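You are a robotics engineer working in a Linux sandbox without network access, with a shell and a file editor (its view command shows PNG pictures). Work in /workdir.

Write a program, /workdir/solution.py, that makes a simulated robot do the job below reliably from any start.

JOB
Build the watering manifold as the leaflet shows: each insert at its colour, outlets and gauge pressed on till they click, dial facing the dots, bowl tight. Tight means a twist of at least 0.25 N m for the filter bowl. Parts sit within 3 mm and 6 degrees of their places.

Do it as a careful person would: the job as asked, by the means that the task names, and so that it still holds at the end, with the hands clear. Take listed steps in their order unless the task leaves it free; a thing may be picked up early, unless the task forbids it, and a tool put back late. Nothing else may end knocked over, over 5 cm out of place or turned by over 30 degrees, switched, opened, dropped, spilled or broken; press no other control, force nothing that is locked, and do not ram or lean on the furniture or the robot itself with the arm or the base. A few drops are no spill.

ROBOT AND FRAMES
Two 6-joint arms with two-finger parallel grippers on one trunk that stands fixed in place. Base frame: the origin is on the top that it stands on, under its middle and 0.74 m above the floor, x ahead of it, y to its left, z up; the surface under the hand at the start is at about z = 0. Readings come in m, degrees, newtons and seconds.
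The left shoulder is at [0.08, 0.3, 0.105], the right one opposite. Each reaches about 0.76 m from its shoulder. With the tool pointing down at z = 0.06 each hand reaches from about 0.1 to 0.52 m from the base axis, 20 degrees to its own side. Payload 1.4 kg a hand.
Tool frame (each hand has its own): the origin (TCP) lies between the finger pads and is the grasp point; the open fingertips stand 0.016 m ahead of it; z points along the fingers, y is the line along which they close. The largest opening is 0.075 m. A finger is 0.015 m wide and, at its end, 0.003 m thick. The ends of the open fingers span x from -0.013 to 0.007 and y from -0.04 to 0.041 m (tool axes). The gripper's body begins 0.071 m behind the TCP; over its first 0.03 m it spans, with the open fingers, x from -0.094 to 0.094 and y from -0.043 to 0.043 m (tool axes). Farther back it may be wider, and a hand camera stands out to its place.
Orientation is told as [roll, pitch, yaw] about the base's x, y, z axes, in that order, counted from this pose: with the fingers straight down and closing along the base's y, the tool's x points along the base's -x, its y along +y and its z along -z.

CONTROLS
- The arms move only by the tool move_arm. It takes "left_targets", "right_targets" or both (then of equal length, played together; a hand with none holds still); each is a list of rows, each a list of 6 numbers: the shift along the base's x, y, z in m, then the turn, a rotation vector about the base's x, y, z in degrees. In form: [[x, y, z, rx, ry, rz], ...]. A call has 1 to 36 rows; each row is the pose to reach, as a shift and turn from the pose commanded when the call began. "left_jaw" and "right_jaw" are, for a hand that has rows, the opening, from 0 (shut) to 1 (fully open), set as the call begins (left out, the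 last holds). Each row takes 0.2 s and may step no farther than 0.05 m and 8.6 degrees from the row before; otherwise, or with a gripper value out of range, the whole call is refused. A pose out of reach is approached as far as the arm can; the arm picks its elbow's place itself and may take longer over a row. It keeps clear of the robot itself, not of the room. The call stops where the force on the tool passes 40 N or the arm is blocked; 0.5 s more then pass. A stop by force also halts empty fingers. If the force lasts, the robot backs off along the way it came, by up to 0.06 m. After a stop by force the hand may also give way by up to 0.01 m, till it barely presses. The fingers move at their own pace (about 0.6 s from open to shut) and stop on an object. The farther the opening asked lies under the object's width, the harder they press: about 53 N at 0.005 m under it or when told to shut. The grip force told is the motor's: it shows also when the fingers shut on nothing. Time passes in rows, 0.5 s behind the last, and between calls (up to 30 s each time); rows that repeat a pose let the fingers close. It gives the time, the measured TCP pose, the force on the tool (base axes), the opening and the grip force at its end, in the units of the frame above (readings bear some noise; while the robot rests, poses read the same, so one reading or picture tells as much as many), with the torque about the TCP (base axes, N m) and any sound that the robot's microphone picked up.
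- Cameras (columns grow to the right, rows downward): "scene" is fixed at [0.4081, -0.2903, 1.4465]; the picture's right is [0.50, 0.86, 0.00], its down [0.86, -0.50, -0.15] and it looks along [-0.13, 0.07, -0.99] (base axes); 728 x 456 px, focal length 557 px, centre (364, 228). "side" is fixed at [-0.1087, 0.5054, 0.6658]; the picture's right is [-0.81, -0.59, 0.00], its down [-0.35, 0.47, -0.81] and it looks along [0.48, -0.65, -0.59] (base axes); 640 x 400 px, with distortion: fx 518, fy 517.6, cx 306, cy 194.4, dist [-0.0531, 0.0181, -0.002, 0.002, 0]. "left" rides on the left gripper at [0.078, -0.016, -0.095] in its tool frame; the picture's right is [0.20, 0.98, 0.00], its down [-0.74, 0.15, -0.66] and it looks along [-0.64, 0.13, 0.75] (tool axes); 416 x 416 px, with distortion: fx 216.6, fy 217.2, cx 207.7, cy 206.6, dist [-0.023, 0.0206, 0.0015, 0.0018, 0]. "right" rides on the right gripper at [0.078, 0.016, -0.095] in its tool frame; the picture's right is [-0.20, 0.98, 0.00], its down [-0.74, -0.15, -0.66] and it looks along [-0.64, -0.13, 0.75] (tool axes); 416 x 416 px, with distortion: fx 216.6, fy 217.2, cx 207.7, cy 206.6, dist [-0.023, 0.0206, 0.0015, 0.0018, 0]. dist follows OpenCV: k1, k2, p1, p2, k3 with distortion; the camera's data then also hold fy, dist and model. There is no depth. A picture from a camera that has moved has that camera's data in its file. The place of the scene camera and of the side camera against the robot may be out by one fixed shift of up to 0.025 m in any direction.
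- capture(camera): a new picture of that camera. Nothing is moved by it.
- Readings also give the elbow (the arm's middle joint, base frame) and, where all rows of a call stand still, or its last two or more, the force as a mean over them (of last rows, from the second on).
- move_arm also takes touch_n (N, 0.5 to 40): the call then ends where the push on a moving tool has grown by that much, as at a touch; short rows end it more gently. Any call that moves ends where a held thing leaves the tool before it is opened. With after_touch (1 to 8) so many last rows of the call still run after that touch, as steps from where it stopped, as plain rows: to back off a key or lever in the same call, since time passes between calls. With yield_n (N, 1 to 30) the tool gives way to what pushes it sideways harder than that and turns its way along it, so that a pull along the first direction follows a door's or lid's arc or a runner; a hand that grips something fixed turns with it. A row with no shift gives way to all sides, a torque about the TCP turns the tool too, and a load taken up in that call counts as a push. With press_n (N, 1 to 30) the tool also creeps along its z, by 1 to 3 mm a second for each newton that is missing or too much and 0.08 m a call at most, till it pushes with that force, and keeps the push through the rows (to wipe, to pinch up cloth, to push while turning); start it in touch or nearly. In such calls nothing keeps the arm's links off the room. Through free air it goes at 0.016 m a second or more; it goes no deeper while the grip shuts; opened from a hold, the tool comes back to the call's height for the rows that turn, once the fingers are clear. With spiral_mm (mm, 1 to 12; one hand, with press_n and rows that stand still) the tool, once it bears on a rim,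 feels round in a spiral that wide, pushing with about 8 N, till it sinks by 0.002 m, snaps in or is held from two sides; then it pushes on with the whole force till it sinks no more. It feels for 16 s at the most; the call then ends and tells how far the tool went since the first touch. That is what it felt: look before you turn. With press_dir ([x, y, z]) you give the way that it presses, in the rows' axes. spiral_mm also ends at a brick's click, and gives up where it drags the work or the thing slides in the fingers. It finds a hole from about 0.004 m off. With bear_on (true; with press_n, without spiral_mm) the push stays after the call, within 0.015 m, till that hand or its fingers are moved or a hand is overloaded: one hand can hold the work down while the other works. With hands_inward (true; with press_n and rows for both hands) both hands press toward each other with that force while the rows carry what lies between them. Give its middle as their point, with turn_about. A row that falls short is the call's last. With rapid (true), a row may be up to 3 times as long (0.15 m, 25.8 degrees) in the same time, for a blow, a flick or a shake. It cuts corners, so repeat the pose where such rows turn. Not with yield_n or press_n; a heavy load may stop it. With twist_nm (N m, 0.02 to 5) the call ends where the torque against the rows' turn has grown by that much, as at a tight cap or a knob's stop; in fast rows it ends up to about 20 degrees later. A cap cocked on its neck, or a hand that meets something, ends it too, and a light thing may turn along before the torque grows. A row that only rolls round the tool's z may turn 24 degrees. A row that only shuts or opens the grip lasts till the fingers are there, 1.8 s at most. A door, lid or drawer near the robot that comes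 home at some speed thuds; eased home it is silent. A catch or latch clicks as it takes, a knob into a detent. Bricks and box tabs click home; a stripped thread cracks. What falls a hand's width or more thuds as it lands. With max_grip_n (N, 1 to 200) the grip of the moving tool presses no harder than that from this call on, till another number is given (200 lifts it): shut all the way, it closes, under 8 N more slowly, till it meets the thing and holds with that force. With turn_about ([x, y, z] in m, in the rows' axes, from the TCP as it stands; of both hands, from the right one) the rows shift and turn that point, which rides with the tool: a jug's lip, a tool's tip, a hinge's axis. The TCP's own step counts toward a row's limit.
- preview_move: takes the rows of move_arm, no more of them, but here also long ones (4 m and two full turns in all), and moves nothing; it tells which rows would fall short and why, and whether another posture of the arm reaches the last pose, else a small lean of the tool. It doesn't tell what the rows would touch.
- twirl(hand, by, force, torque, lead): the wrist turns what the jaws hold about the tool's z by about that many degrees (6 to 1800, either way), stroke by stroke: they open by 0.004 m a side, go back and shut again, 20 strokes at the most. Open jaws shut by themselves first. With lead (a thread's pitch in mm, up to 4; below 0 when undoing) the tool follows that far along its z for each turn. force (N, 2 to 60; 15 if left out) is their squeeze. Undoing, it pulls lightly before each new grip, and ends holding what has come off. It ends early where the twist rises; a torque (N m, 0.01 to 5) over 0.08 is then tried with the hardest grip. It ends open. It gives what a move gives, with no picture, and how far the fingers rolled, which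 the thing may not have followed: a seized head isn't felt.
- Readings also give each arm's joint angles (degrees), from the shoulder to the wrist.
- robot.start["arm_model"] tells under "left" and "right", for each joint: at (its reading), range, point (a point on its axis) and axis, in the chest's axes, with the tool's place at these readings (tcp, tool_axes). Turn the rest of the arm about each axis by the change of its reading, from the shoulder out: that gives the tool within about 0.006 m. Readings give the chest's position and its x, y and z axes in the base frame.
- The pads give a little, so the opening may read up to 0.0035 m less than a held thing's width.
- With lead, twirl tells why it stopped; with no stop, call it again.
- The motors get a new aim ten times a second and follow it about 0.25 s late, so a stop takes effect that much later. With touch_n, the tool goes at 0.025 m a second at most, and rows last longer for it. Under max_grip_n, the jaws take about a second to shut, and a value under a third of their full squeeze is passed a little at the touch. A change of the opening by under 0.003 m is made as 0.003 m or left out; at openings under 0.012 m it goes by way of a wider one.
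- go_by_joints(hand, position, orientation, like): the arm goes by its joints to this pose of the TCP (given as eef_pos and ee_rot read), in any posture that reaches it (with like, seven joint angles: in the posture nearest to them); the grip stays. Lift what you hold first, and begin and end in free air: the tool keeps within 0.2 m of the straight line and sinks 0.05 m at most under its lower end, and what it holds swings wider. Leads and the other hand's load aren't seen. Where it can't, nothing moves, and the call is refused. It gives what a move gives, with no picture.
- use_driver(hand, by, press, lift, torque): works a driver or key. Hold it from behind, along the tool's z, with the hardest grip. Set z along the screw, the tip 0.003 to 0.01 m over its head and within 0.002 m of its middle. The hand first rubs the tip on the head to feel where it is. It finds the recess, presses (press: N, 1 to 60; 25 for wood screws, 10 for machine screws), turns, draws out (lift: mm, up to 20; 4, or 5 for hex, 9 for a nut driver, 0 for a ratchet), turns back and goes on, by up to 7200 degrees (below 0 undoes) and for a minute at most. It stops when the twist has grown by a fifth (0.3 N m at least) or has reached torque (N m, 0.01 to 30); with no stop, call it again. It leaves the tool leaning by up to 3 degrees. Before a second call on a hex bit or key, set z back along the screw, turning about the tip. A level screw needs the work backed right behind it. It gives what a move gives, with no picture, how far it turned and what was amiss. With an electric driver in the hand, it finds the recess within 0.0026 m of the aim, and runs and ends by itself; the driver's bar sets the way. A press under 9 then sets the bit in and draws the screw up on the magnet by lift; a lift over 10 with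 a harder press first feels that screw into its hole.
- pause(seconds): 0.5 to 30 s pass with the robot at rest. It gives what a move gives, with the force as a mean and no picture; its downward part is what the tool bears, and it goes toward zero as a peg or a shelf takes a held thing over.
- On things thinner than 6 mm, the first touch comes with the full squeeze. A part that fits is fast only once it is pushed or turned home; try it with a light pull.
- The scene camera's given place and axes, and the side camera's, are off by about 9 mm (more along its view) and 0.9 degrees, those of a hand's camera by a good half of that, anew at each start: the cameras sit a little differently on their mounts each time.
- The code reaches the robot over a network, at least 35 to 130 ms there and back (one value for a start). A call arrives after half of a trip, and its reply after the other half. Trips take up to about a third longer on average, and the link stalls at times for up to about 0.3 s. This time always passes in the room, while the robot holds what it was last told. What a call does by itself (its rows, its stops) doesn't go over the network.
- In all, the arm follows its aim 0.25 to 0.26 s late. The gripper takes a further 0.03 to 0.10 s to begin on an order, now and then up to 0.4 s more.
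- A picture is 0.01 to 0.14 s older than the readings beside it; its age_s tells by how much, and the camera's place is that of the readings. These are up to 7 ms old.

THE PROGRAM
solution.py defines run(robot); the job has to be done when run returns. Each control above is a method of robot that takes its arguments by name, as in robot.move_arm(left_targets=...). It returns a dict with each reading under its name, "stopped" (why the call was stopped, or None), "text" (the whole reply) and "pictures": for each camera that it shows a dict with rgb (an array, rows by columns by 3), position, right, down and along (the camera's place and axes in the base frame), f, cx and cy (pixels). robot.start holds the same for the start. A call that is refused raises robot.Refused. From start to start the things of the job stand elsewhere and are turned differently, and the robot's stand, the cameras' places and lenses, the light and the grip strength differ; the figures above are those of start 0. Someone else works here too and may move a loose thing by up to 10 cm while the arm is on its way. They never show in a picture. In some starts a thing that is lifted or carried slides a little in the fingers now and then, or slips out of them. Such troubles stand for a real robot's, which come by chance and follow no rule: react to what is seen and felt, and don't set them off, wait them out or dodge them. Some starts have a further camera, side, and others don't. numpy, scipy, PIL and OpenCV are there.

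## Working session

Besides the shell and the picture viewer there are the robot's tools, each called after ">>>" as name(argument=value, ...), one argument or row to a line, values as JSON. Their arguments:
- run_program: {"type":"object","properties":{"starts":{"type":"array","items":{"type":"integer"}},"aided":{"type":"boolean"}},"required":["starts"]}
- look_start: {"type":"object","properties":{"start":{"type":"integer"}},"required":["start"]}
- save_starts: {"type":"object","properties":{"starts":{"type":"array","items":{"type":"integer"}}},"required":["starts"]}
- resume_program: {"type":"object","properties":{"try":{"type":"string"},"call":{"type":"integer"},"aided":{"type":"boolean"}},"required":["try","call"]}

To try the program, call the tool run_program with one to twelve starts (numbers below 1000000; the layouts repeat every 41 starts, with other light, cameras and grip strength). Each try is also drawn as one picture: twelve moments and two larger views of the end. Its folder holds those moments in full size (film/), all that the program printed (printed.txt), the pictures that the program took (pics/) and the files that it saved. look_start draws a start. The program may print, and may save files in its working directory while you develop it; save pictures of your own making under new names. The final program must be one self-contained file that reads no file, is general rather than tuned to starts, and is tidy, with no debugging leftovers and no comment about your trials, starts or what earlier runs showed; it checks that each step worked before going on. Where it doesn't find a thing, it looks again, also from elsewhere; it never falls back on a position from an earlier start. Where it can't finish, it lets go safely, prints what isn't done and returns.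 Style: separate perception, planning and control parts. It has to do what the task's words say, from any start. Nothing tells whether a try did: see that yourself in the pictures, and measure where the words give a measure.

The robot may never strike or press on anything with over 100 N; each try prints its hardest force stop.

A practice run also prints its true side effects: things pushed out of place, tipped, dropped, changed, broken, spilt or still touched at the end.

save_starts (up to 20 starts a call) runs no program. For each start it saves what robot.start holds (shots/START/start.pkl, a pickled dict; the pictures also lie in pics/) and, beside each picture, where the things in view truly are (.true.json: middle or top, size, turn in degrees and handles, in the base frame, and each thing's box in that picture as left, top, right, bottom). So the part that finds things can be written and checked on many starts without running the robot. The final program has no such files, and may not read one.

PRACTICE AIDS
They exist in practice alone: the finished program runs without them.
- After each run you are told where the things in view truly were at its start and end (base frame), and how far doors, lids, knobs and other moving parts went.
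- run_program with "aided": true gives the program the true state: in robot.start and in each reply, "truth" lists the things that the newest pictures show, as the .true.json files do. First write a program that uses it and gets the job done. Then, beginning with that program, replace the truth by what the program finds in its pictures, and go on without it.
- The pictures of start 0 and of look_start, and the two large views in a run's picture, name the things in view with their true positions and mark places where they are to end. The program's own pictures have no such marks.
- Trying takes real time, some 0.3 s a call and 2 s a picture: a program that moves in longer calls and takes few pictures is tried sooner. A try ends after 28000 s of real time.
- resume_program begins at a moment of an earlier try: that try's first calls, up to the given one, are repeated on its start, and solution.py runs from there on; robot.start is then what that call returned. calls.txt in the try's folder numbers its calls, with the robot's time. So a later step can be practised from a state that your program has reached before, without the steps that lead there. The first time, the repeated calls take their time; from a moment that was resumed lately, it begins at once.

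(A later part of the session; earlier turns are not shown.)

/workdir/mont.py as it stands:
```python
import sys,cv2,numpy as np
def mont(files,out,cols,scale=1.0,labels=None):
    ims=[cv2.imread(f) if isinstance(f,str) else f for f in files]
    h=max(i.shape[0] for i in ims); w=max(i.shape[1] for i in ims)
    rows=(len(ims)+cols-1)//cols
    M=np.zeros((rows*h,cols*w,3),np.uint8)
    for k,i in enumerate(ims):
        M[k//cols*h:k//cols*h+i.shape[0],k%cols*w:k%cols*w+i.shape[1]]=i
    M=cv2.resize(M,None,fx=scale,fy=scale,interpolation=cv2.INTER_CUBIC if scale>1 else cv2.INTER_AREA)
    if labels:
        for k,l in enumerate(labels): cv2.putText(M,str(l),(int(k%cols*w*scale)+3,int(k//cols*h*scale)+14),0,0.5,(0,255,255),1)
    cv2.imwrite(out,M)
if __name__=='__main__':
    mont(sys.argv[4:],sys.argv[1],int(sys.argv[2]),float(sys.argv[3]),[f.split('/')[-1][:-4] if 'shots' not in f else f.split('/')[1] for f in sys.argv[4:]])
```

View /workdir/v/a.png

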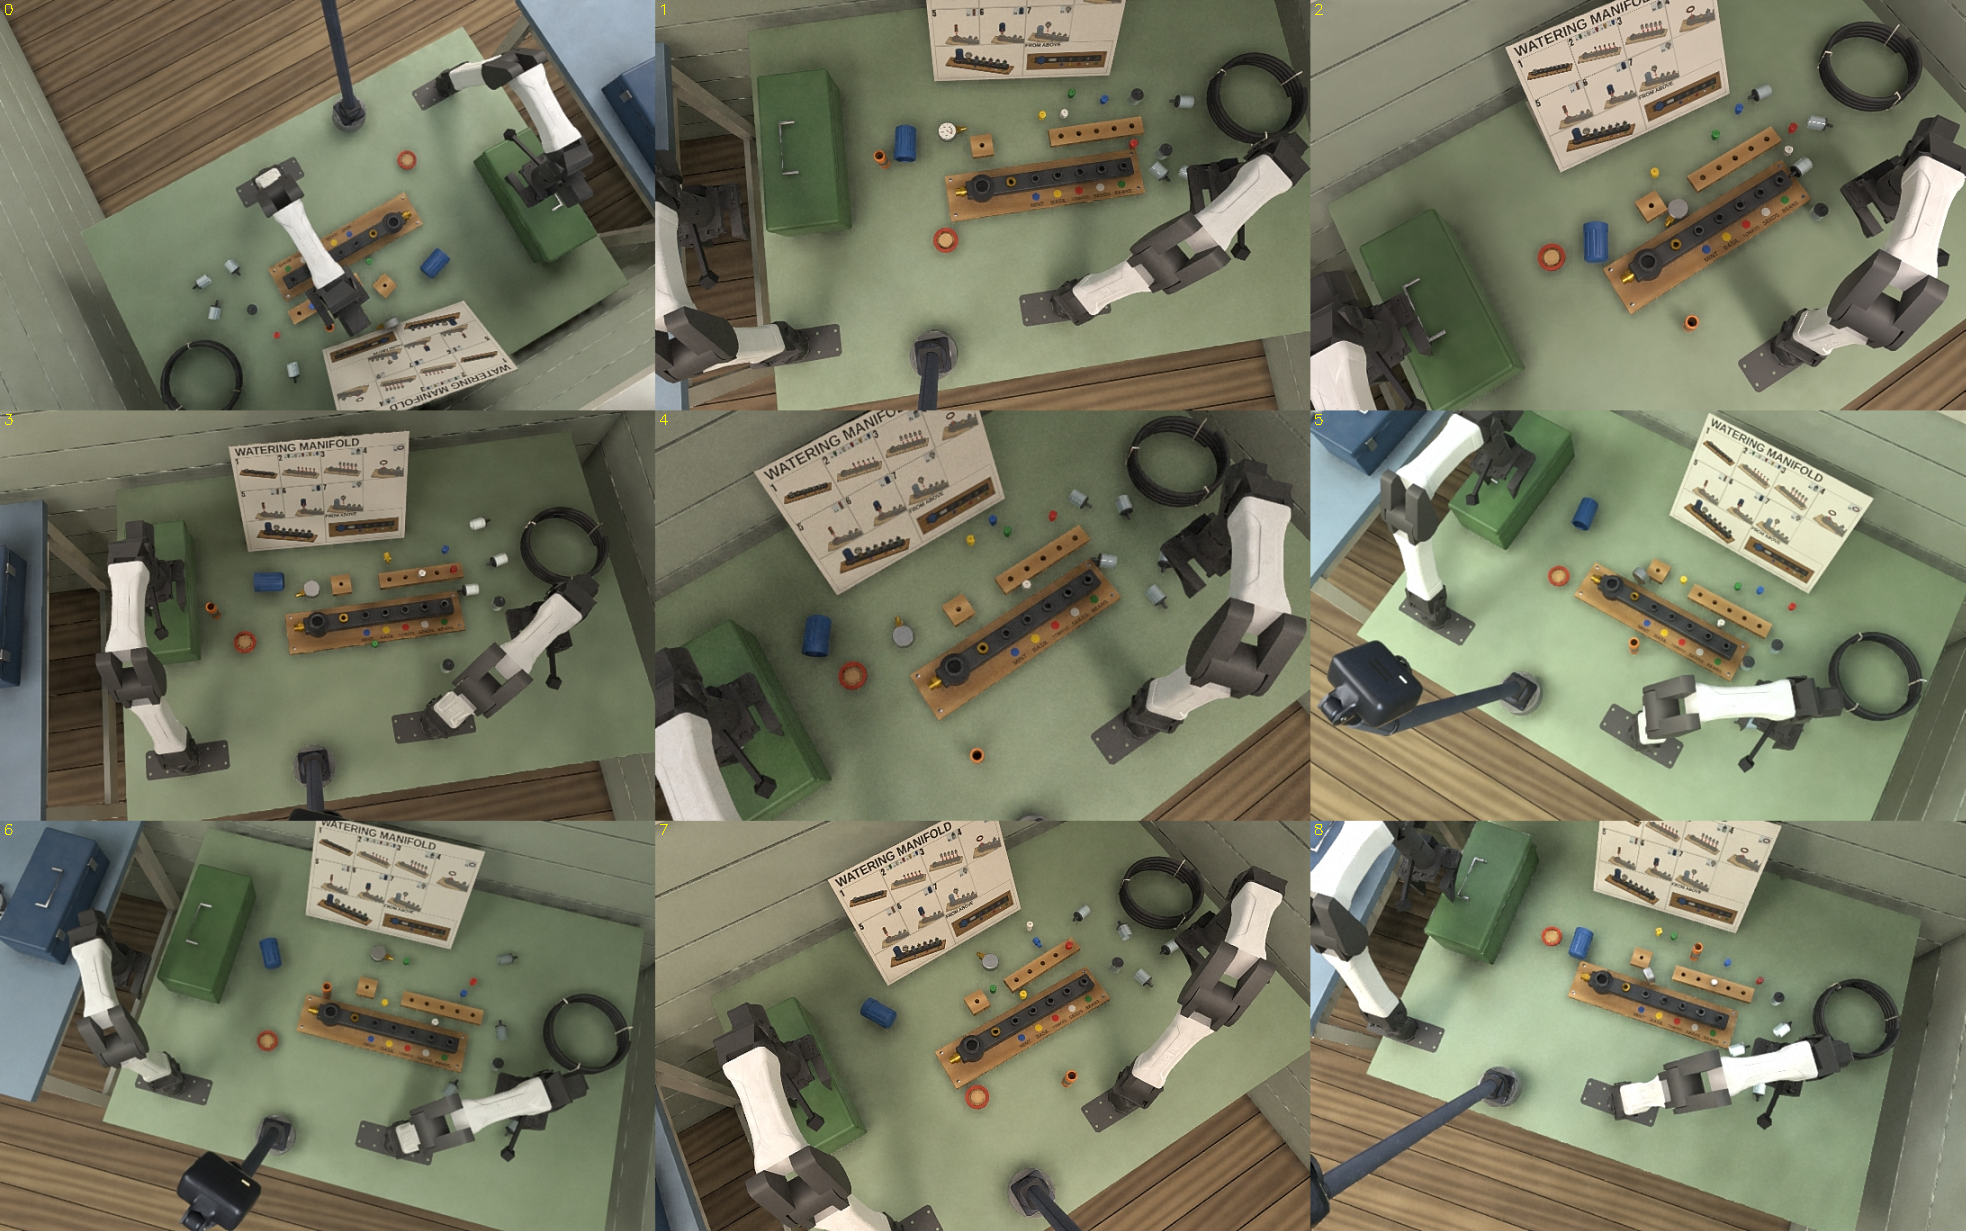

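View /workdir/v/b.png

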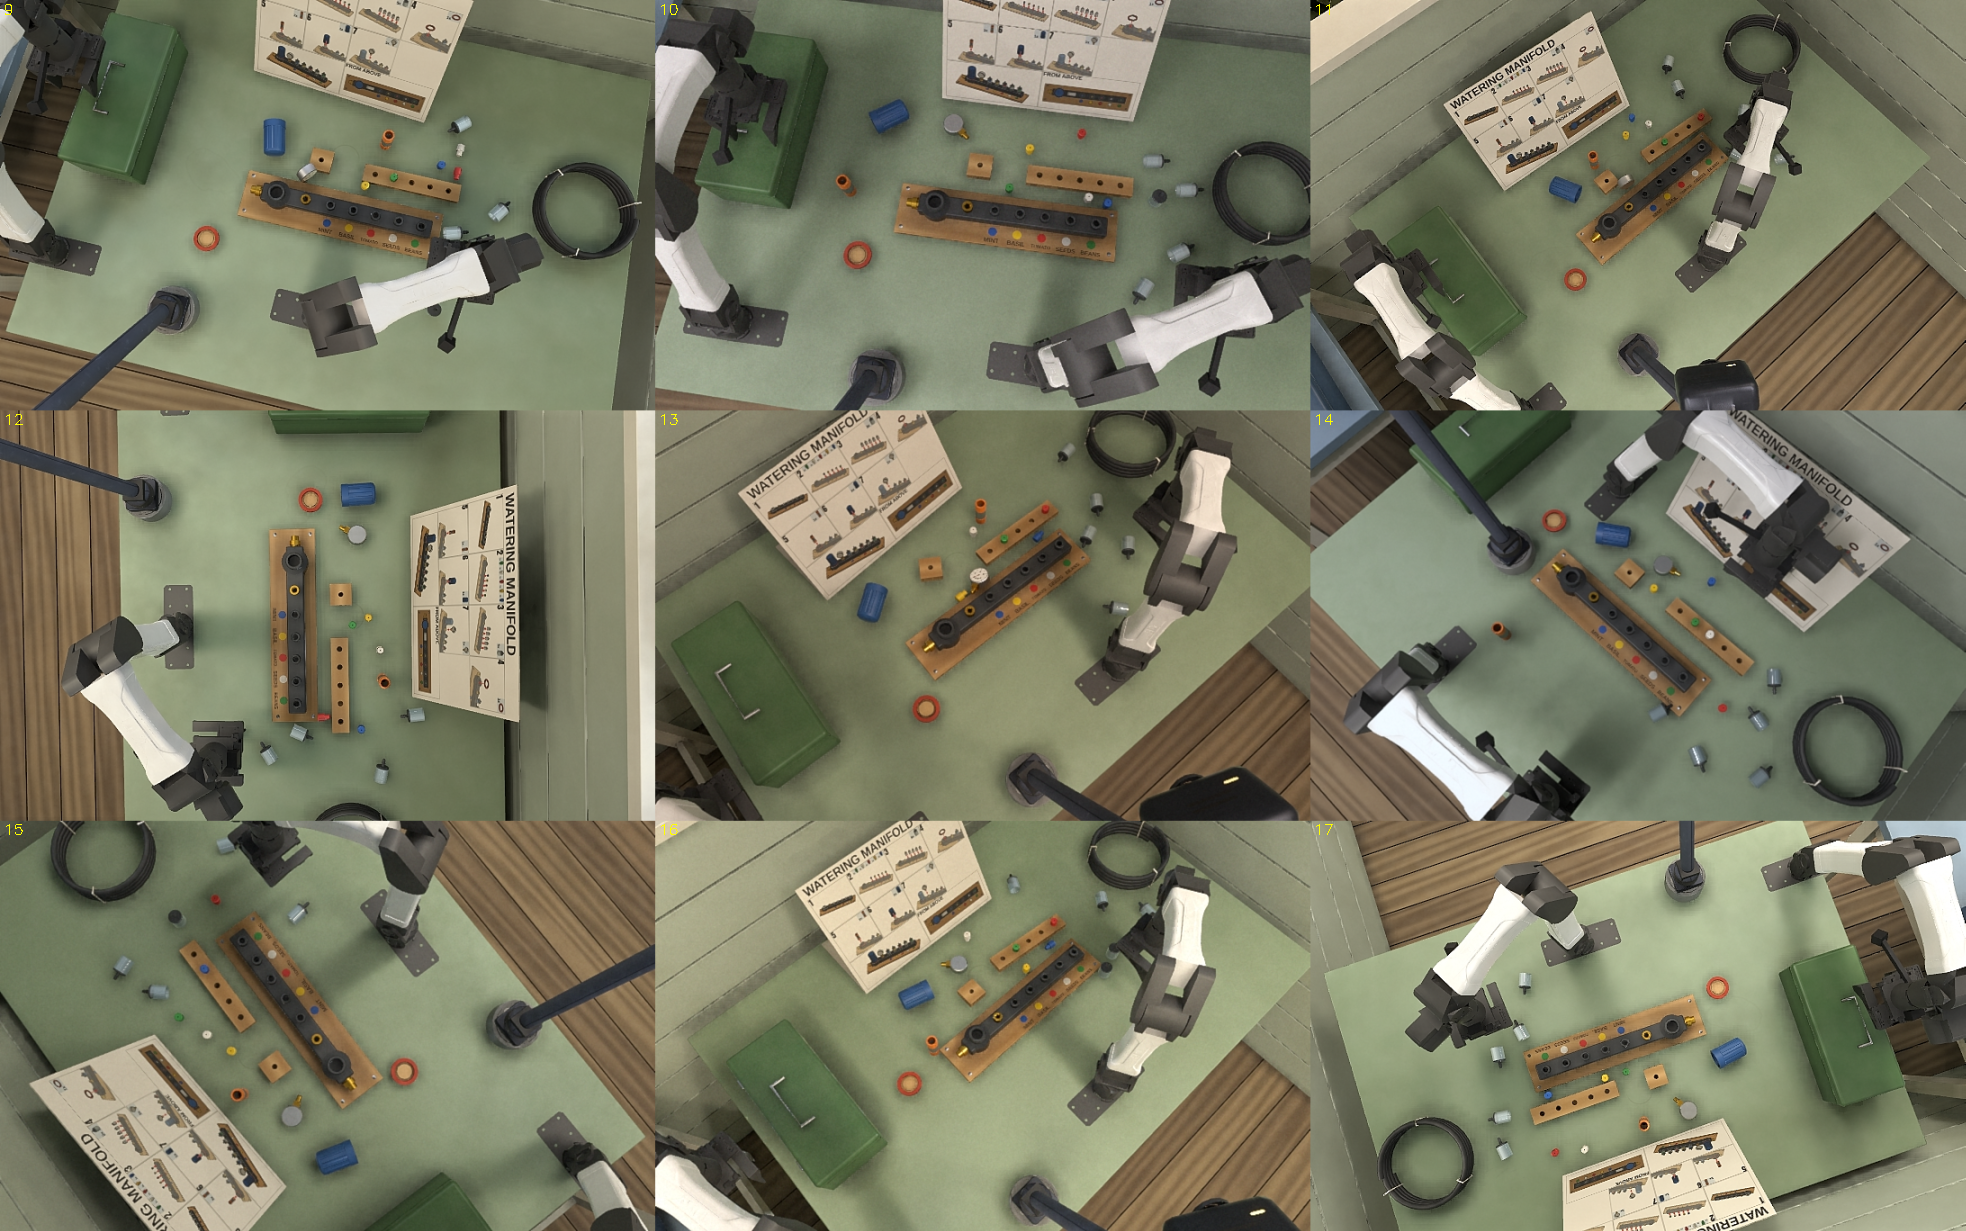

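View /workdir/v/c.png

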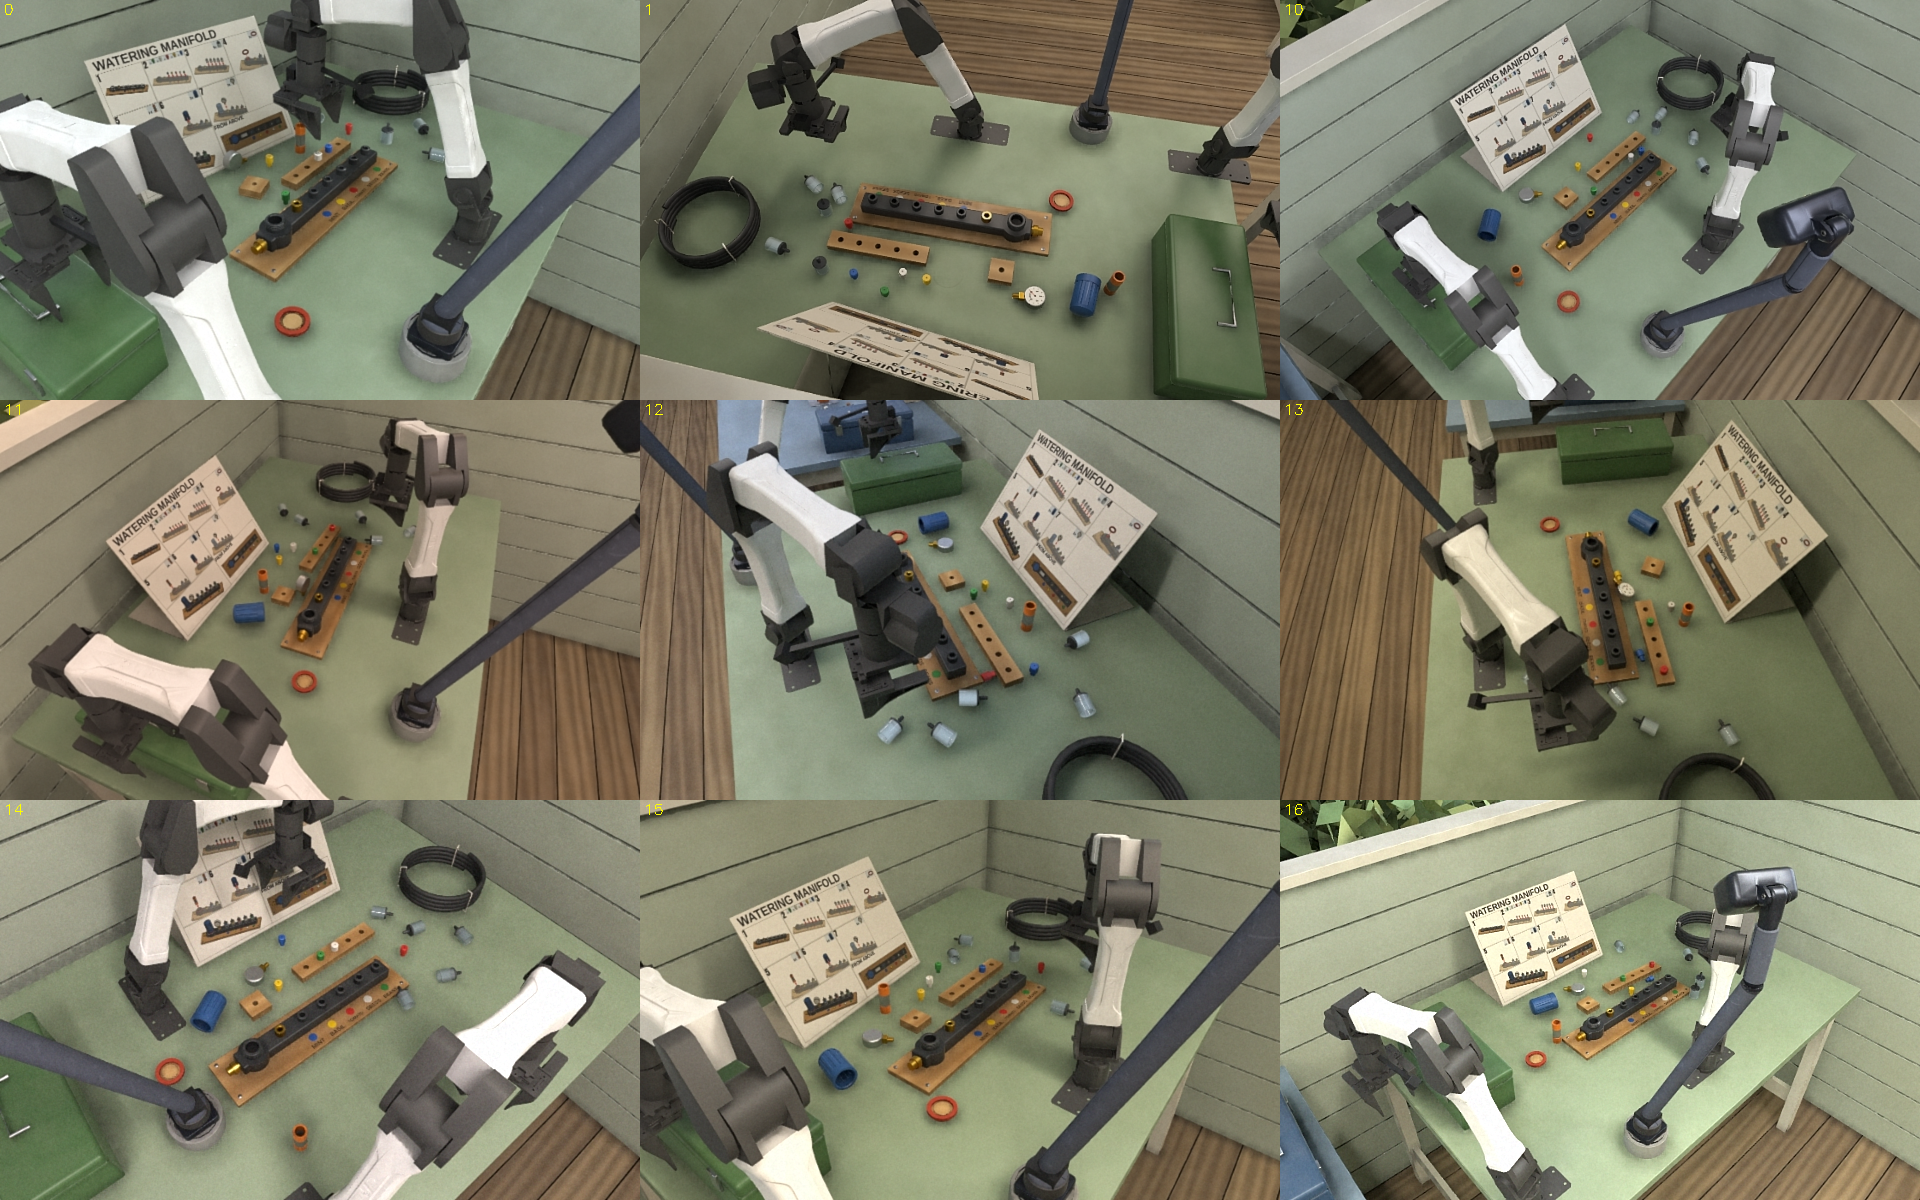

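>>> save_starts(
  starts=[20,21,22,23,24,25,26,27,28,29,30,31,32,33,34,35,36,37,38,39],
)

```text
shots/20: start.pkl, pics/000_scene.true.json, pics/000_right.true.json, pics/000_left.true.json, pics/000_side.true.json
shots/21: start.pkl, pics/000_scene.true.json, pics/000_right.true.json, pics/000_left.true.json, pics/000_side.true.json
shots/22: start.pkl, pics/000_scene.true.json, pics/000_right.true.json, pics/000_left.true.json, pics/000_side.true.json
shots/23: start.pkl, pics/000_scene.true.json, pics/000_right.true.json, pics/000_left.true.json, pics/000_side.true.json
shots/24: start.pkl, pics/000_scene.true.json, pics/000_right.true.json, pics/000_left.true.json, pics/000_side.true.json
shots/25: start.pkl, pics/000_scene.true.json, pics/000_right.true.json, pics/000_left.true.json, pics/000_side.true.json
shots/26: start.pkl, pics/000_scene.true.json, pics/000_right.true.json, pics/000_left.true.json, pics/000_side.true.json
shots/27: start.pkl, pics/000_scene.true.json, pics/000_right.true.json, pics/000_left.true.json, pics/000_side.true.json
shots/28: start.pkl, pics/000_scene.true.json, pics/000_right.true.json, pics/000_left.true.json, pics/000_side.true.json
shots/29: start.pkl, pics/000_scene.true.json, pics/000_right.true.json, pics/000_left.true.json, pics/000_side.true.json
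shots/30: start.pkl, pics/000_scene.true.json, pics/000_right.true.json, pics/000_left.true.json, pics/000_side.true.json
shots/31: start.pkl, pics/000_scene.true.json, pics/000_right.true.json, pics/000_left.true.json, pics/000_side.true.json
shots/32: start.pkl, pics/000_scene.true.json, pics/000_right.true.json, pics/000_left.true.json, pics/000_side.true.json
shots/33: start.pkl, pics/000_scene.true.json, pics/000_right.true.json, pics/000_left.true.json, pics/000_side.true.json
shots/34: start.pkl, pics/000_scene.true.json, pics/000_right.true.json, pics/000_left.true.json, pics/000_side.true.json
shots/35: start.pkl, pics/000_scene.true.json, pics/000_right.true.json, pics/000_left.true.json, pics/000_side.true.json
shots/36: start.pkl, pics/000_scene.true.json, pics/000_right.true.json, pics/000_left.true.json, pics/000_side.true.json
shots/37: start.pkl, pics/000_scene.true.json, pics/000_right.true.json, pics/000_left.true.json, pics/000_side.true.json
shots/38: start.pkl, pics/000_scene.true.json, pics/000_right.true.json, pics/000_left.true.json, pics/000_side.true.json
shots/39: start.pkl, pics/000_scene.true.json, pics/000_right.true.json, pics/000_left.true.json, pics/000_side.true.json
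```

>>> save_starts(
  starts=[40,41,42,43,55,82],
)

```text
shots/40: start.pkl, pics/000_scene.true.json, pics/000_right.true.json, pics/000_left.true.json, pics/000_side.true.json
shots/41: start.pkl, pics/000_scene.true.json, pics/000_right.true.json, pics/000_left.true.json, pics/000_side.true.json
shots/42: start.pkl, pics/000_scene.true.json, pics/000_right.true.json, pics/000_left.true.json, pics/000_side.true.json
shots/43: start.pkl, pics/000_scene.true.json, pics/000_right.true.json, pics/000_left.true.json, pics/000_side.true.json
shots/55: start.pkl, pics/000_scene.true.json, pics/000_right.true.json, pics/000_left.true.json, pics/000_side.true.json
shots/82: start.pkl, pics/000_scene.true.json, pics/000_right.true.json, pics/000_left.true.json, pics/000_side.true.json
```

```bash
cd /workdir; python3 mont.py v/a.png 4 0.68 shots/{18..33}/pics/000_scene.png; python3 mont.py v/b.png 4 0.68 shots/{34..43}/pics/000_scene.png shots/{55,82}/pics/000_scene.png; cat > tab.py <<'E'
import json,glob,pickle,os
import numpy as np
def truth(s):
    f=f'shots/{s}/pics/000_scene.true.json'
    return json.load(open(f))['things']
if __name__=='__main__':
  for s in list(range(44))+[55,82]:
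    T=truth(s)
    st=pickle.load(open(f'shots/{s}/start.pkl','rb'))
    o=f'{s:2d} {"S" if "side" in st["pictures"] else " "} '
    for n in ['insert strip','filter screen','seal ring','filter bowl','pressure gauge']:
        t=[x for x in T if x['name']==n]
        if not t: o+=' --- |';continue
        t=t[0]
        o+=f" {t['centre'][0]:.2f},{t['centre'][1]:5.2f},{t['centre'][2]*1000:2.0f} y{t['yaw']:4.0f} t{t['tilt']:3.0f}|"
    o+=' ins '+' '.join(f"{x['centre'][2]*1000:.0f}/{x['tilt']}" for x in T if 'flow' in x['name'])
    o+=' out '+' '.join(f"{x['centre'][2]*1000:.0f}/{x['tilt']}" for x in T if 'outlet' in x['name'])
    print(o)
E
python3 tab.py
```

```text
 0 S  0.43,-0.32, 9 y -90 t  0| 0.50,-0.35,35 y 130 t  0| 0.20, 0.08,11 y -89 t  0| 0.50,-0.01,25 y -72 t 91| 0.58,-0.21,17 y  86 t 67| ins 20/0 14/0 14/0 20/0 14/0 out 15/90 15/90 27/0 15/90 15/90
 1 S  0.44,-0.44, 9 y -90 t  0| 0.44, 0.06,35 y 151 t  0| 0.24,-0.06,11 y -85 t  0| 0.47, 0.00,25 y  81 t 91| 0.49,-0.11,10 y   5 t 90| ins 14/0 14/0 14/0 14/0 14/0 out 15/90 15/90 27/0 15/90 27/0
 2 S  0.44,-0.44, 9 y -90 t  0| 0.20,-0.16,35 y  29 t  0| 0.46,-0.00,11 y -99 t  0| 0.43,-0.09,25 y 150 t 91| 0.41,-0.26,10 y  21 t 90| ins 14/0 14/0 14/0 14/0 14/0 out 27/0 15/90 16/88 15/90 15/90
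 3 S  --- | 0.41, 0.20,35 y -65 t  0| 0.33, 0.13,11 y -97 t  0| 0.47, 0.05,25 y -96 t 91| 0.44,-0.04,10 y  16 t 90| ins 14/0 8/90 20/0 20/0 14/0 out 27/0 27/0 15/89 15/90 15/90
 4 S  --- | 0.18, 0.00,35 y -53 t  0| 0.45, 0.12,11 y -86 t  0| 0.56, 0.14,25 y -35 t 91| 0.47,-0.01,10 y-104 t 90| ins 14/0 14/0 14/0 14/0 14/0 out 15/90 15/90 15/89 15/90 15/90
 5 S  --- | 0.23,-0.18,35 y -35 t  0| 0.31, 0.09,11 y -89 t  0| 0.49, 0.12,25 y  10 t 91| 0.40,-0.10,34 y  79 t  0| ins 14/0 14/0 14/0 14/0 14/0 out 15/90 15/90 27/0 27/0 27/0
 6 S  0.44,-0.34, 9 y -90 t  0| 0.40,-0.03,35 y  60 t  0| 0.23, 0.09,11 y-109 t  0| 0.47, 0.15,25 y-152 t 91| 0.55,-0.15,10 y 174 t 90| ins 14/0 14/0 14/0 14/0 14/0 out 15/90 15/90 27/0 15/90 15/90
 7 S  --- | 0.16,-0.21,35 y -97 t  0| 0.24,-0.01,11 y -85 t  0| 0.54, 0.09,25 y-151 t 91| 0.54,-0.21,10 y -70 t 90| ins 8/90 14/0 20/0 14/0 14/0 out 15/90 15/90 27/0 15/90 15/90
 8 S  --- | 0.50,-0.37,35 y 119 t  0| 0.43, 0.03,11 y -91 t  0| 0.42,-0.06,25 y-178 t 91| 0.39,-0.27,34 y  43 t  0| ins 14/0 14/0 14/0 20/0 14/0 out 15/90 15/90 27/0 15/90 27/0
 9 S  0.39,-0.44, 9 y -90 t  0| 0.47,-0.36,35 y 142 t  0| 0.16,-0.02,11 y -90 t  0| 0.42,-0.12,25 y-166 t 91| 0.35,-0.21,34 y -41 t  0| ins 14/0 14/0 8/90 8/90 20/0 out 27/0 15/90 15/90 15/90 15/90
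10 S  --- | 0.36, 0.13,35 y  78 t  0| 0.22, 0.09,11 y -93 t  0| 0.53, 0.08,25 y -53 t 91| 0.53,-0.07,10 y 142 t 90| ins 14/0 14/0 14/0 14/0 14/0 out 15/90 15/90 27/0 15/90 15/90
11 S  0.37,-0.46, 9 y -94 t  0| 0.46,-0.24,35 y  15 t  0| 0.24,-0.00,11 y -99 t  0| 0.45,-0.13,25 y  26 t 91| 0.35,-0.26,34 y  79 t  0| ins 14/0 14/0 20/0 14/0 20/0 out 15/90 15/90 15/90 15/90 15/90
12 S  0.44,-0.44, 9 y -90 t  0| 0.54,-0.43,35 y 136 t  0| 0.38,-0.01,11 y -98 t  0| 0.49,-0.00,25 y   3 t 91| 0.47,-0.09,10 y  63 t 90| ins 14/0 14/0 8/90 14/0 14/0 out 15/90 15/90 15/90 15/90 15/90
13 S  --- | 0.53,-0.30,35 y  23 t  0| 0.24, 0.07,11 y-106 t  0| 0.50, 0.03,25 y 129 t 91| 0.40,-0.19,19 y-148 t101| ins 8/90 8/90 20/0 14/0 20/0 out 15/90 15/90 15/90 15/90 15/90
14 S  0.46, 0.16, 9 y   1 t  0| 0.12,-0.14,35 y-142 t  0| 0.01, 0.12,11 y   3 t  0| 0.14, 0.19,25 y  33 t 91| 0.28, 0.21,10 y -77 t 90| ins 14/0 14/0 14/0 20/0 20/0 out 15/90 15/90 16/88 15/90 15/90
15 S  0.44,-0.44, 9 y -90 t  0| 0.53,-0.23,35 y-121 t  0| 0.24,-0.06,11 y-121 t  0| 0.46,-0.01,25 y -17 t 91| 0.47,-0.13,10 y 122 t 90| ins 20/0 14/0 14/0 14/0 14/0 out 15/90 15/90 27/0 15/90 15/90
16 S  0.45,-0.43, 9 y -95 t  0| 0.40,-0.07,35 y 143 t  0| 0.37, 0.03,11 y -74 t  0| 0.53,-0.12,25 y  75 t 91| 0.53,-0.25,10 y -45 t 90| ins 8/90 14/0 20/0 14/0 20/0 out 27/0 15/90 27/0 15/90 15/90
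17 S  0.44,-0.44, 9 y -90 t  0| 0.54,-0.29,35 y  25 t  0| 0.29,-0.01,11 y -66 t  0| 0.45,-0.04,25 y  99 t 91| 0.54,-0.19,10 y 122 t 90| ins 14/0 14/0 14/0 14/0 14/0 out 15/90 15/90 15/90 15/90 15/90
18 S  0.39,-0.44, 9 y -90 t  0| 0.43,-0.30,35 y-172 t  0| 0.14,-0.09,11 y-107 t  0| 0.51, 0.02,25 y  82 t 91| 0.48,-0.20,10 y-136 t 90| ins 14/0 14/0 14/0 14/0 14/0 out 15/90 15/90 15/90 15/90 27/0
19 S  0.44,-0.44, 9 y -90 t  0| 0.12,-0.19,35 y  44 t  0| 0.36,-0.02,11 y-105 t  0| 0.45,-0.03,25 y-169 t 91| 0.52,-0.27,10 y -26 t 90| ins 14/0 20/0 14/0 14/0 14/0 out 15/90 15/90 15/90 15/90 15/90
20 S  0.44,-0.44, 9 y -90 t  0| 0.53,-0.33,35 y 179 t  0| 0.31,-0.02,11 y-101 t  0| 0.45, 0.02,25 y-106 t 91| 0.41,-0.15,34 y-130 t  0| ins 14/0 14/0 20/0 14/0 14/0 out 15/90 15/90 15/90 15/90 15/90
21 S  --- | 0.51,-0.28,35 y-126 t  0| 0.26, 0.06,11 y -81 t  0| 0.43, 0.13,25 y 174 t 91| 0.39,-0.03,34 y-133 t  0| ins 14/0 8/90 20/0 20/0 20/0 out 15/90 27/0 15/90 15/90 15/90
22 S  0.44,-0.44, 9 y -90 t  0| 0.17,-0.22,35 y-112 t  0| 0.30, 0.02,11 y -75 t  0| 0.47, 0.01,25 y -16 t 91| 0.52,-0.26,10 y  51 t 90| ins 14/0 14/0 20/0 14/0 14/0 out 15/90 15/90 15/90 27/0 15/90
23 S  --- | 0.49,-0.21,35 y  98 t  0| 0.32, 0.14,11 y-121 t  0| 0.53, 0.05,25 y-132 t 91| 0.41,-0.03,16 y -63 t100| ins 14/0 8/90 20/0 14/0 14/0 out 15/90 15/90 15/90 15/90 15/90
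24 S  --- | 0.52,-0.16,35 y 107 t  0| 0.21, 0.01,11 y -65 t  0| 0.44, 0.16,25 y-130 t 91| 0.40,-0.09,34 y-140 t  0| ins 9/90 14/0 14/0 14/0 14/0 out 15/90 15/90 27/0 15/90 15/90
25 S  0.44,-0.44, 9 y -90 t  0| 0.50,-0.44,35 y-130 t  0| 0.34, 0.01,11 y -69 t  0| 0.53, 0.05,25 y  77 t 91| 0.52,-0.10,10 y  39 t 90| ins 20/0 14/0 14/0 20/0 20/0 out 15/90 27/0 15/90 15/90 15/90
26 S  0.44,-0.34, 9 y -90 t  0| 0.49,-0.04,35 y 167 t  0| 0.43, 0.01,11 y -90 t  0| 0.47, 0.10,25 y -76 t 91| 0.40,-0.15,34 y 157 t  0| ins 14/0 14/0 8/90 14/0 14/0 out 15/90 15/90 27/0 15/90 15/90
27 S  0.44,-0.44, 9 y -90 t  0| 0.51,-0.23,35 y -49 t  0| 0.39, 0.01,11 y-103 t  0| 0.41,-0.12,25 y  83 t 91| 0.41,-0.27,10 y  26 t 90| ins 14/0 14/0 14/0 14/0 14/0 out 27/0 15/90 15/90 15/90 15/90
28 S  0.44,-0.39, 9 y -90 t  0| 0.33, 0.13,35 y-125 t  0| 0.24, 0.01,11 y -61 t  0| 0.47, 0.07,25 y -27 t 91| 0.42,-0.20,10 y-116 t 90| ins 14/0 14/0 20/0 14/0 14/0 out 15/90 15/90 15/90 15/90 15/90
29 S  --- | 0.54,-0.17,35 y  68 t  0| 0.40, 0.08,11 y -81 t  0| 0.45,-0.03,25 y -77 t 91| 0.41,-0.15,34 y-144 t  0| ins 20/0 14/0 14/0 14/0 8/90 out 15/90 15/90 15/90 15/90 27/0
30 S  0.39,-0.44, 9 y -90 t  0| 0.16,-0.24,35 y -15 t  0| 0.15,-0.04,11 y -69 t  0| 0.55, 0.01,25 y 129 t 91| 0.42,-0.14,10 y-153 t 90| ins 9/90 14/0 14/0 14/0 14/0 out 15/90 15/90 27/0 15/90 15/90
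31 S  --- | 0.23, 0.16,35 y  51 t  0| 0.24, 0.06,11 y-106 t  0| 0.42, 0.13,25 y 119 t 91| 0.49,-0.02,10 y 117 t 90| ins 14/0 14/0 14/0 20/0 14/0 out 27/0 15/90 15/90 15/90 15/90
32 S  --- | 0.53, 0.14,35 y  32 t  0| 0.23, 0.07,11 y-109 t  0| 0.51, 0.05,25 y 140 t 91| 0.51,-0.06,10 y  40 t 90| ins 14/0 14/0 14/0 14/0 14/0 out 15/90 15/90 15/90 15/90 15/90
33 S  --- | 0.22,-0.35,35 y  -7 t  0| 0.36, 0.07,11 y -71 t  0| 0.47, 0.07,25 y 146 t 91| 0.54,-0.15,10 y 105 t 90| ins 20/0 14/0 14/0 20/0 14/0 out 15/90 15/90 15/90 15/90 15/90
34 S  --- | 0.41, 0.14,35 y 126 t  0| 0.23,-0.03,11 y -98 t  0| 0.49, 0.08,25 y  -5 t 91| 0.47,-0.04,10 y -50 t 90| ins 20/0 14/0 14/0 14/0 20/0 out 15/90 27/0 15/90 15/90 15/90
35 S  --- | 0.53,-0.12,35 y 174 t  0| 0.32, 0.05,11 y-111 t  0| 0.48, 0.12,25 y -87 t 91| 0.43, 0.01,10 y  20 t 90| ins 14/0 14/0 20/0 14/0 14/0 out 15/90 15/90 27/0 15/90 15/90
36 S  0.43,-0.47, 9 y -90 t  0| 0.52,-0.26,35 y  66 t  0| 0.24,-0.07,11 y -89 t  0| 0.42,-0.07,25 y-114 t 91| 0.50,-0.21,10 y  63 t 90| ins 14/0 14/0 14/0 14/36 14/0 out 15/90 15/90 15/90 15/90 15/90
37 S  0.44,-0.34, 9 y -90 t  0| 0.27,-0.01,35 y  37 t  0| 0.28, 0.11,11 y -75 t  0| 0.54, 0.08,25 y-178 t 91| 0.51,-0.05,10 y 120 t 90| ins 14/0 14/0 14/0 14/0 14/0 out 27/0 15/90 15/90 15/90 15/90
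38 S  0.37,-0.35, 9 y -89 t  0| 0.18,-0.28,35 y-138 t  0| 0.29, 0.08,11 y -69 t  0| 0.46, 0.10,25 y -66 t 91| 0.42,-0.07,10 y -15 t 90| ins 20/0 14/0 20/0 14/0 14/0 out 15/90 15/90 15/90 15/90 15/90
39 S  --- | 0.34, 0.14,35 y -49 t  0| 0.20,-0.01,11 y -97 t  0| 0.45,-0.01,25 y -87 t 91| 0.54,-0.19,10 y-134 t 90| ins 14/0 14/0 14/0 20/0 20/0 out 15/90 15/90 15/90 15/90 15/90
40 S  0.43,-0.37, 9 y -93 t  0| 0.44, 0.07,35 y  78 t  0| 0.22, 0.10,11 y-117 t  0| 0.45,-0.03,25 y -51 t 91| 0.53,-0.12,10 y-176 t 90| ins 14/0 14/0 14/0 20/0 14/0 out 15/90 27/0 27/0 15/90 15/90
41 S  0.43,-0.32, 9 y -90 t  0| 0.50,-0.35,35 y 130 t  0| 0.20, 0.08,11 y -89 t  0| 0.50,-0.01,25 y -72 t 91| 0.58,-0.21,17 y  86 t 67| ins 20/0 14/0 14/0 20/0 14/0 out 15/90 15/90 27/0 15/90 15/90
42 S  0.44,-0.44, 9 y -90 t  0| 0.44, 0.06,35 y 151 t  0| 0.24,-0.06,11 y -85 t  0| 0.47, 0.00,25 y  81 t 91| 0.49,-0.11,10 y   5 t 90| ins 14/0 14/0 14/0 14/0 14/0 out 15/90 15/90 27/0 15/90 27/0
43 S  0.44,-0.44, 9 y -90 t  0| 0.20,-0.16,35 y  29 t  0| 0.46,-0.00,11 y -99 t  0| 0.43,-0.09,25 y 150 t 91| 0.41,-0.26,10 y  21 t 90| ins 14/0 14/0 14/0 14/0 14/0 out 27/0 15/90 16/88 15/90 15/90
55 S  0.46, 0.16, 9 y   1 t  0| 0.12,-0.14,35 y-142 t  0| 0.01, 0.12,11 y   3 t  0| 0.14, 0.19,25 y  33 t 91| 0.28, 0.21,10 y -77 t 90| ins 14/0 14/0 14/0 20/0 20/0 out 15/90 15/90 16/88 15/90 15/90
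82 S  0.43,-0.32, 9 y -90 t  0| 0.50,-0.35,35 y 130 t  0| 0.20, 0.08,11 y -89 t  0| 0.50,-0.01,25 y -72 t 91| 0.58,-0.21,17 y  86 t 67| ins 20/0 14/0 14/0 20/0 14/0 out 15/90 15/90 27/0 15/90 15/90
```

View /workdir/v/a.png

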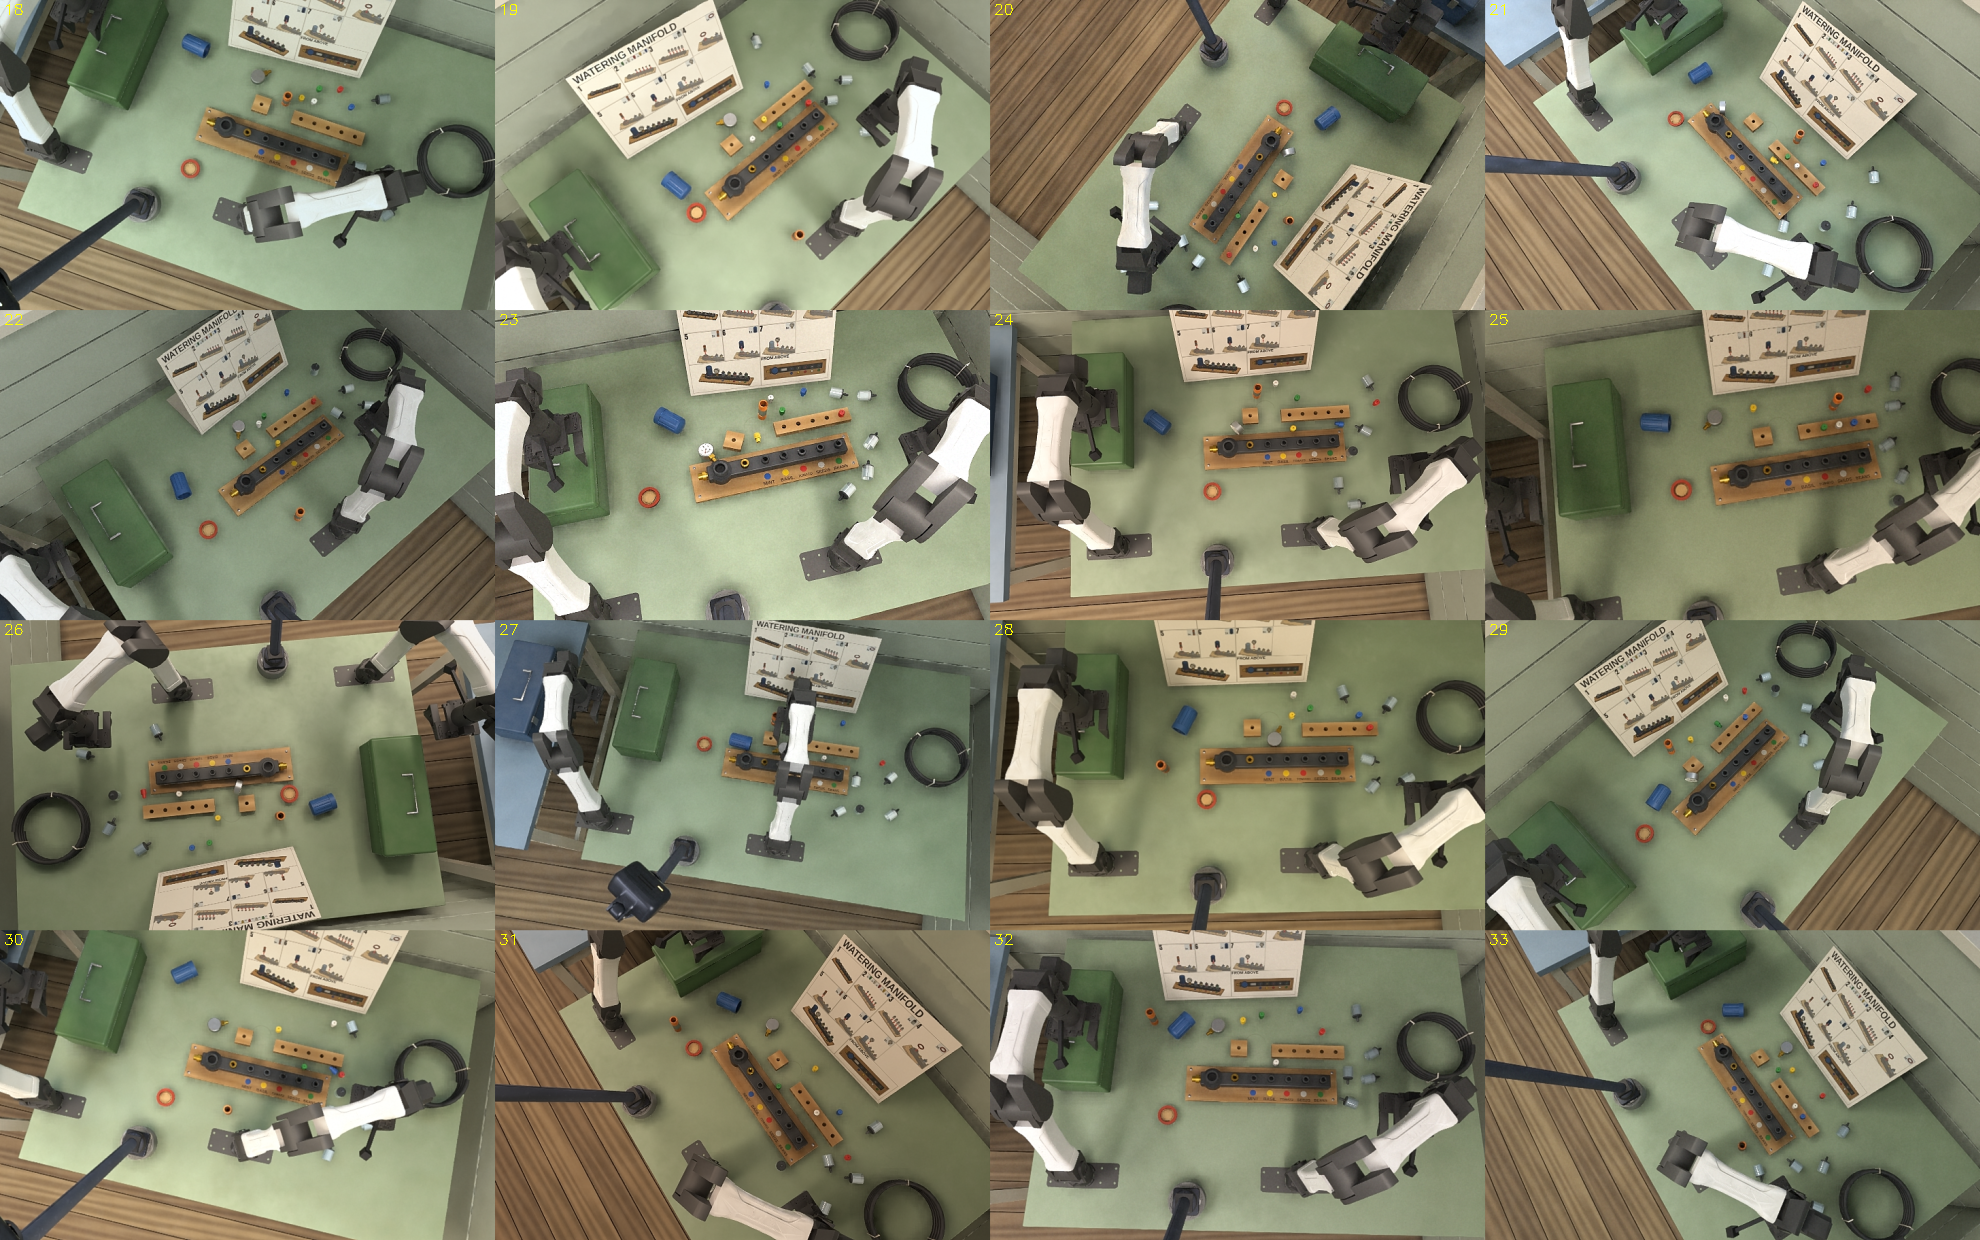

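```bash
cd /workdir; python3 - <<'E'
import cv2,numpy as np
from mont import mont
ims=[]
for s,box in [(2,(200,0,480,200)),(4,(100,0,400,215)),(10,(300,0,580,140)),(3,(240,10,470,165))]:
    im=cv2.imread(f'shots/{s}/pics/000_scene.png')[box[1]:box[3],box[0]:box[2]]
    ims.append(im)
mont(ims,'v/c.png',2,3.2)
E
```

```text
(no output)
```

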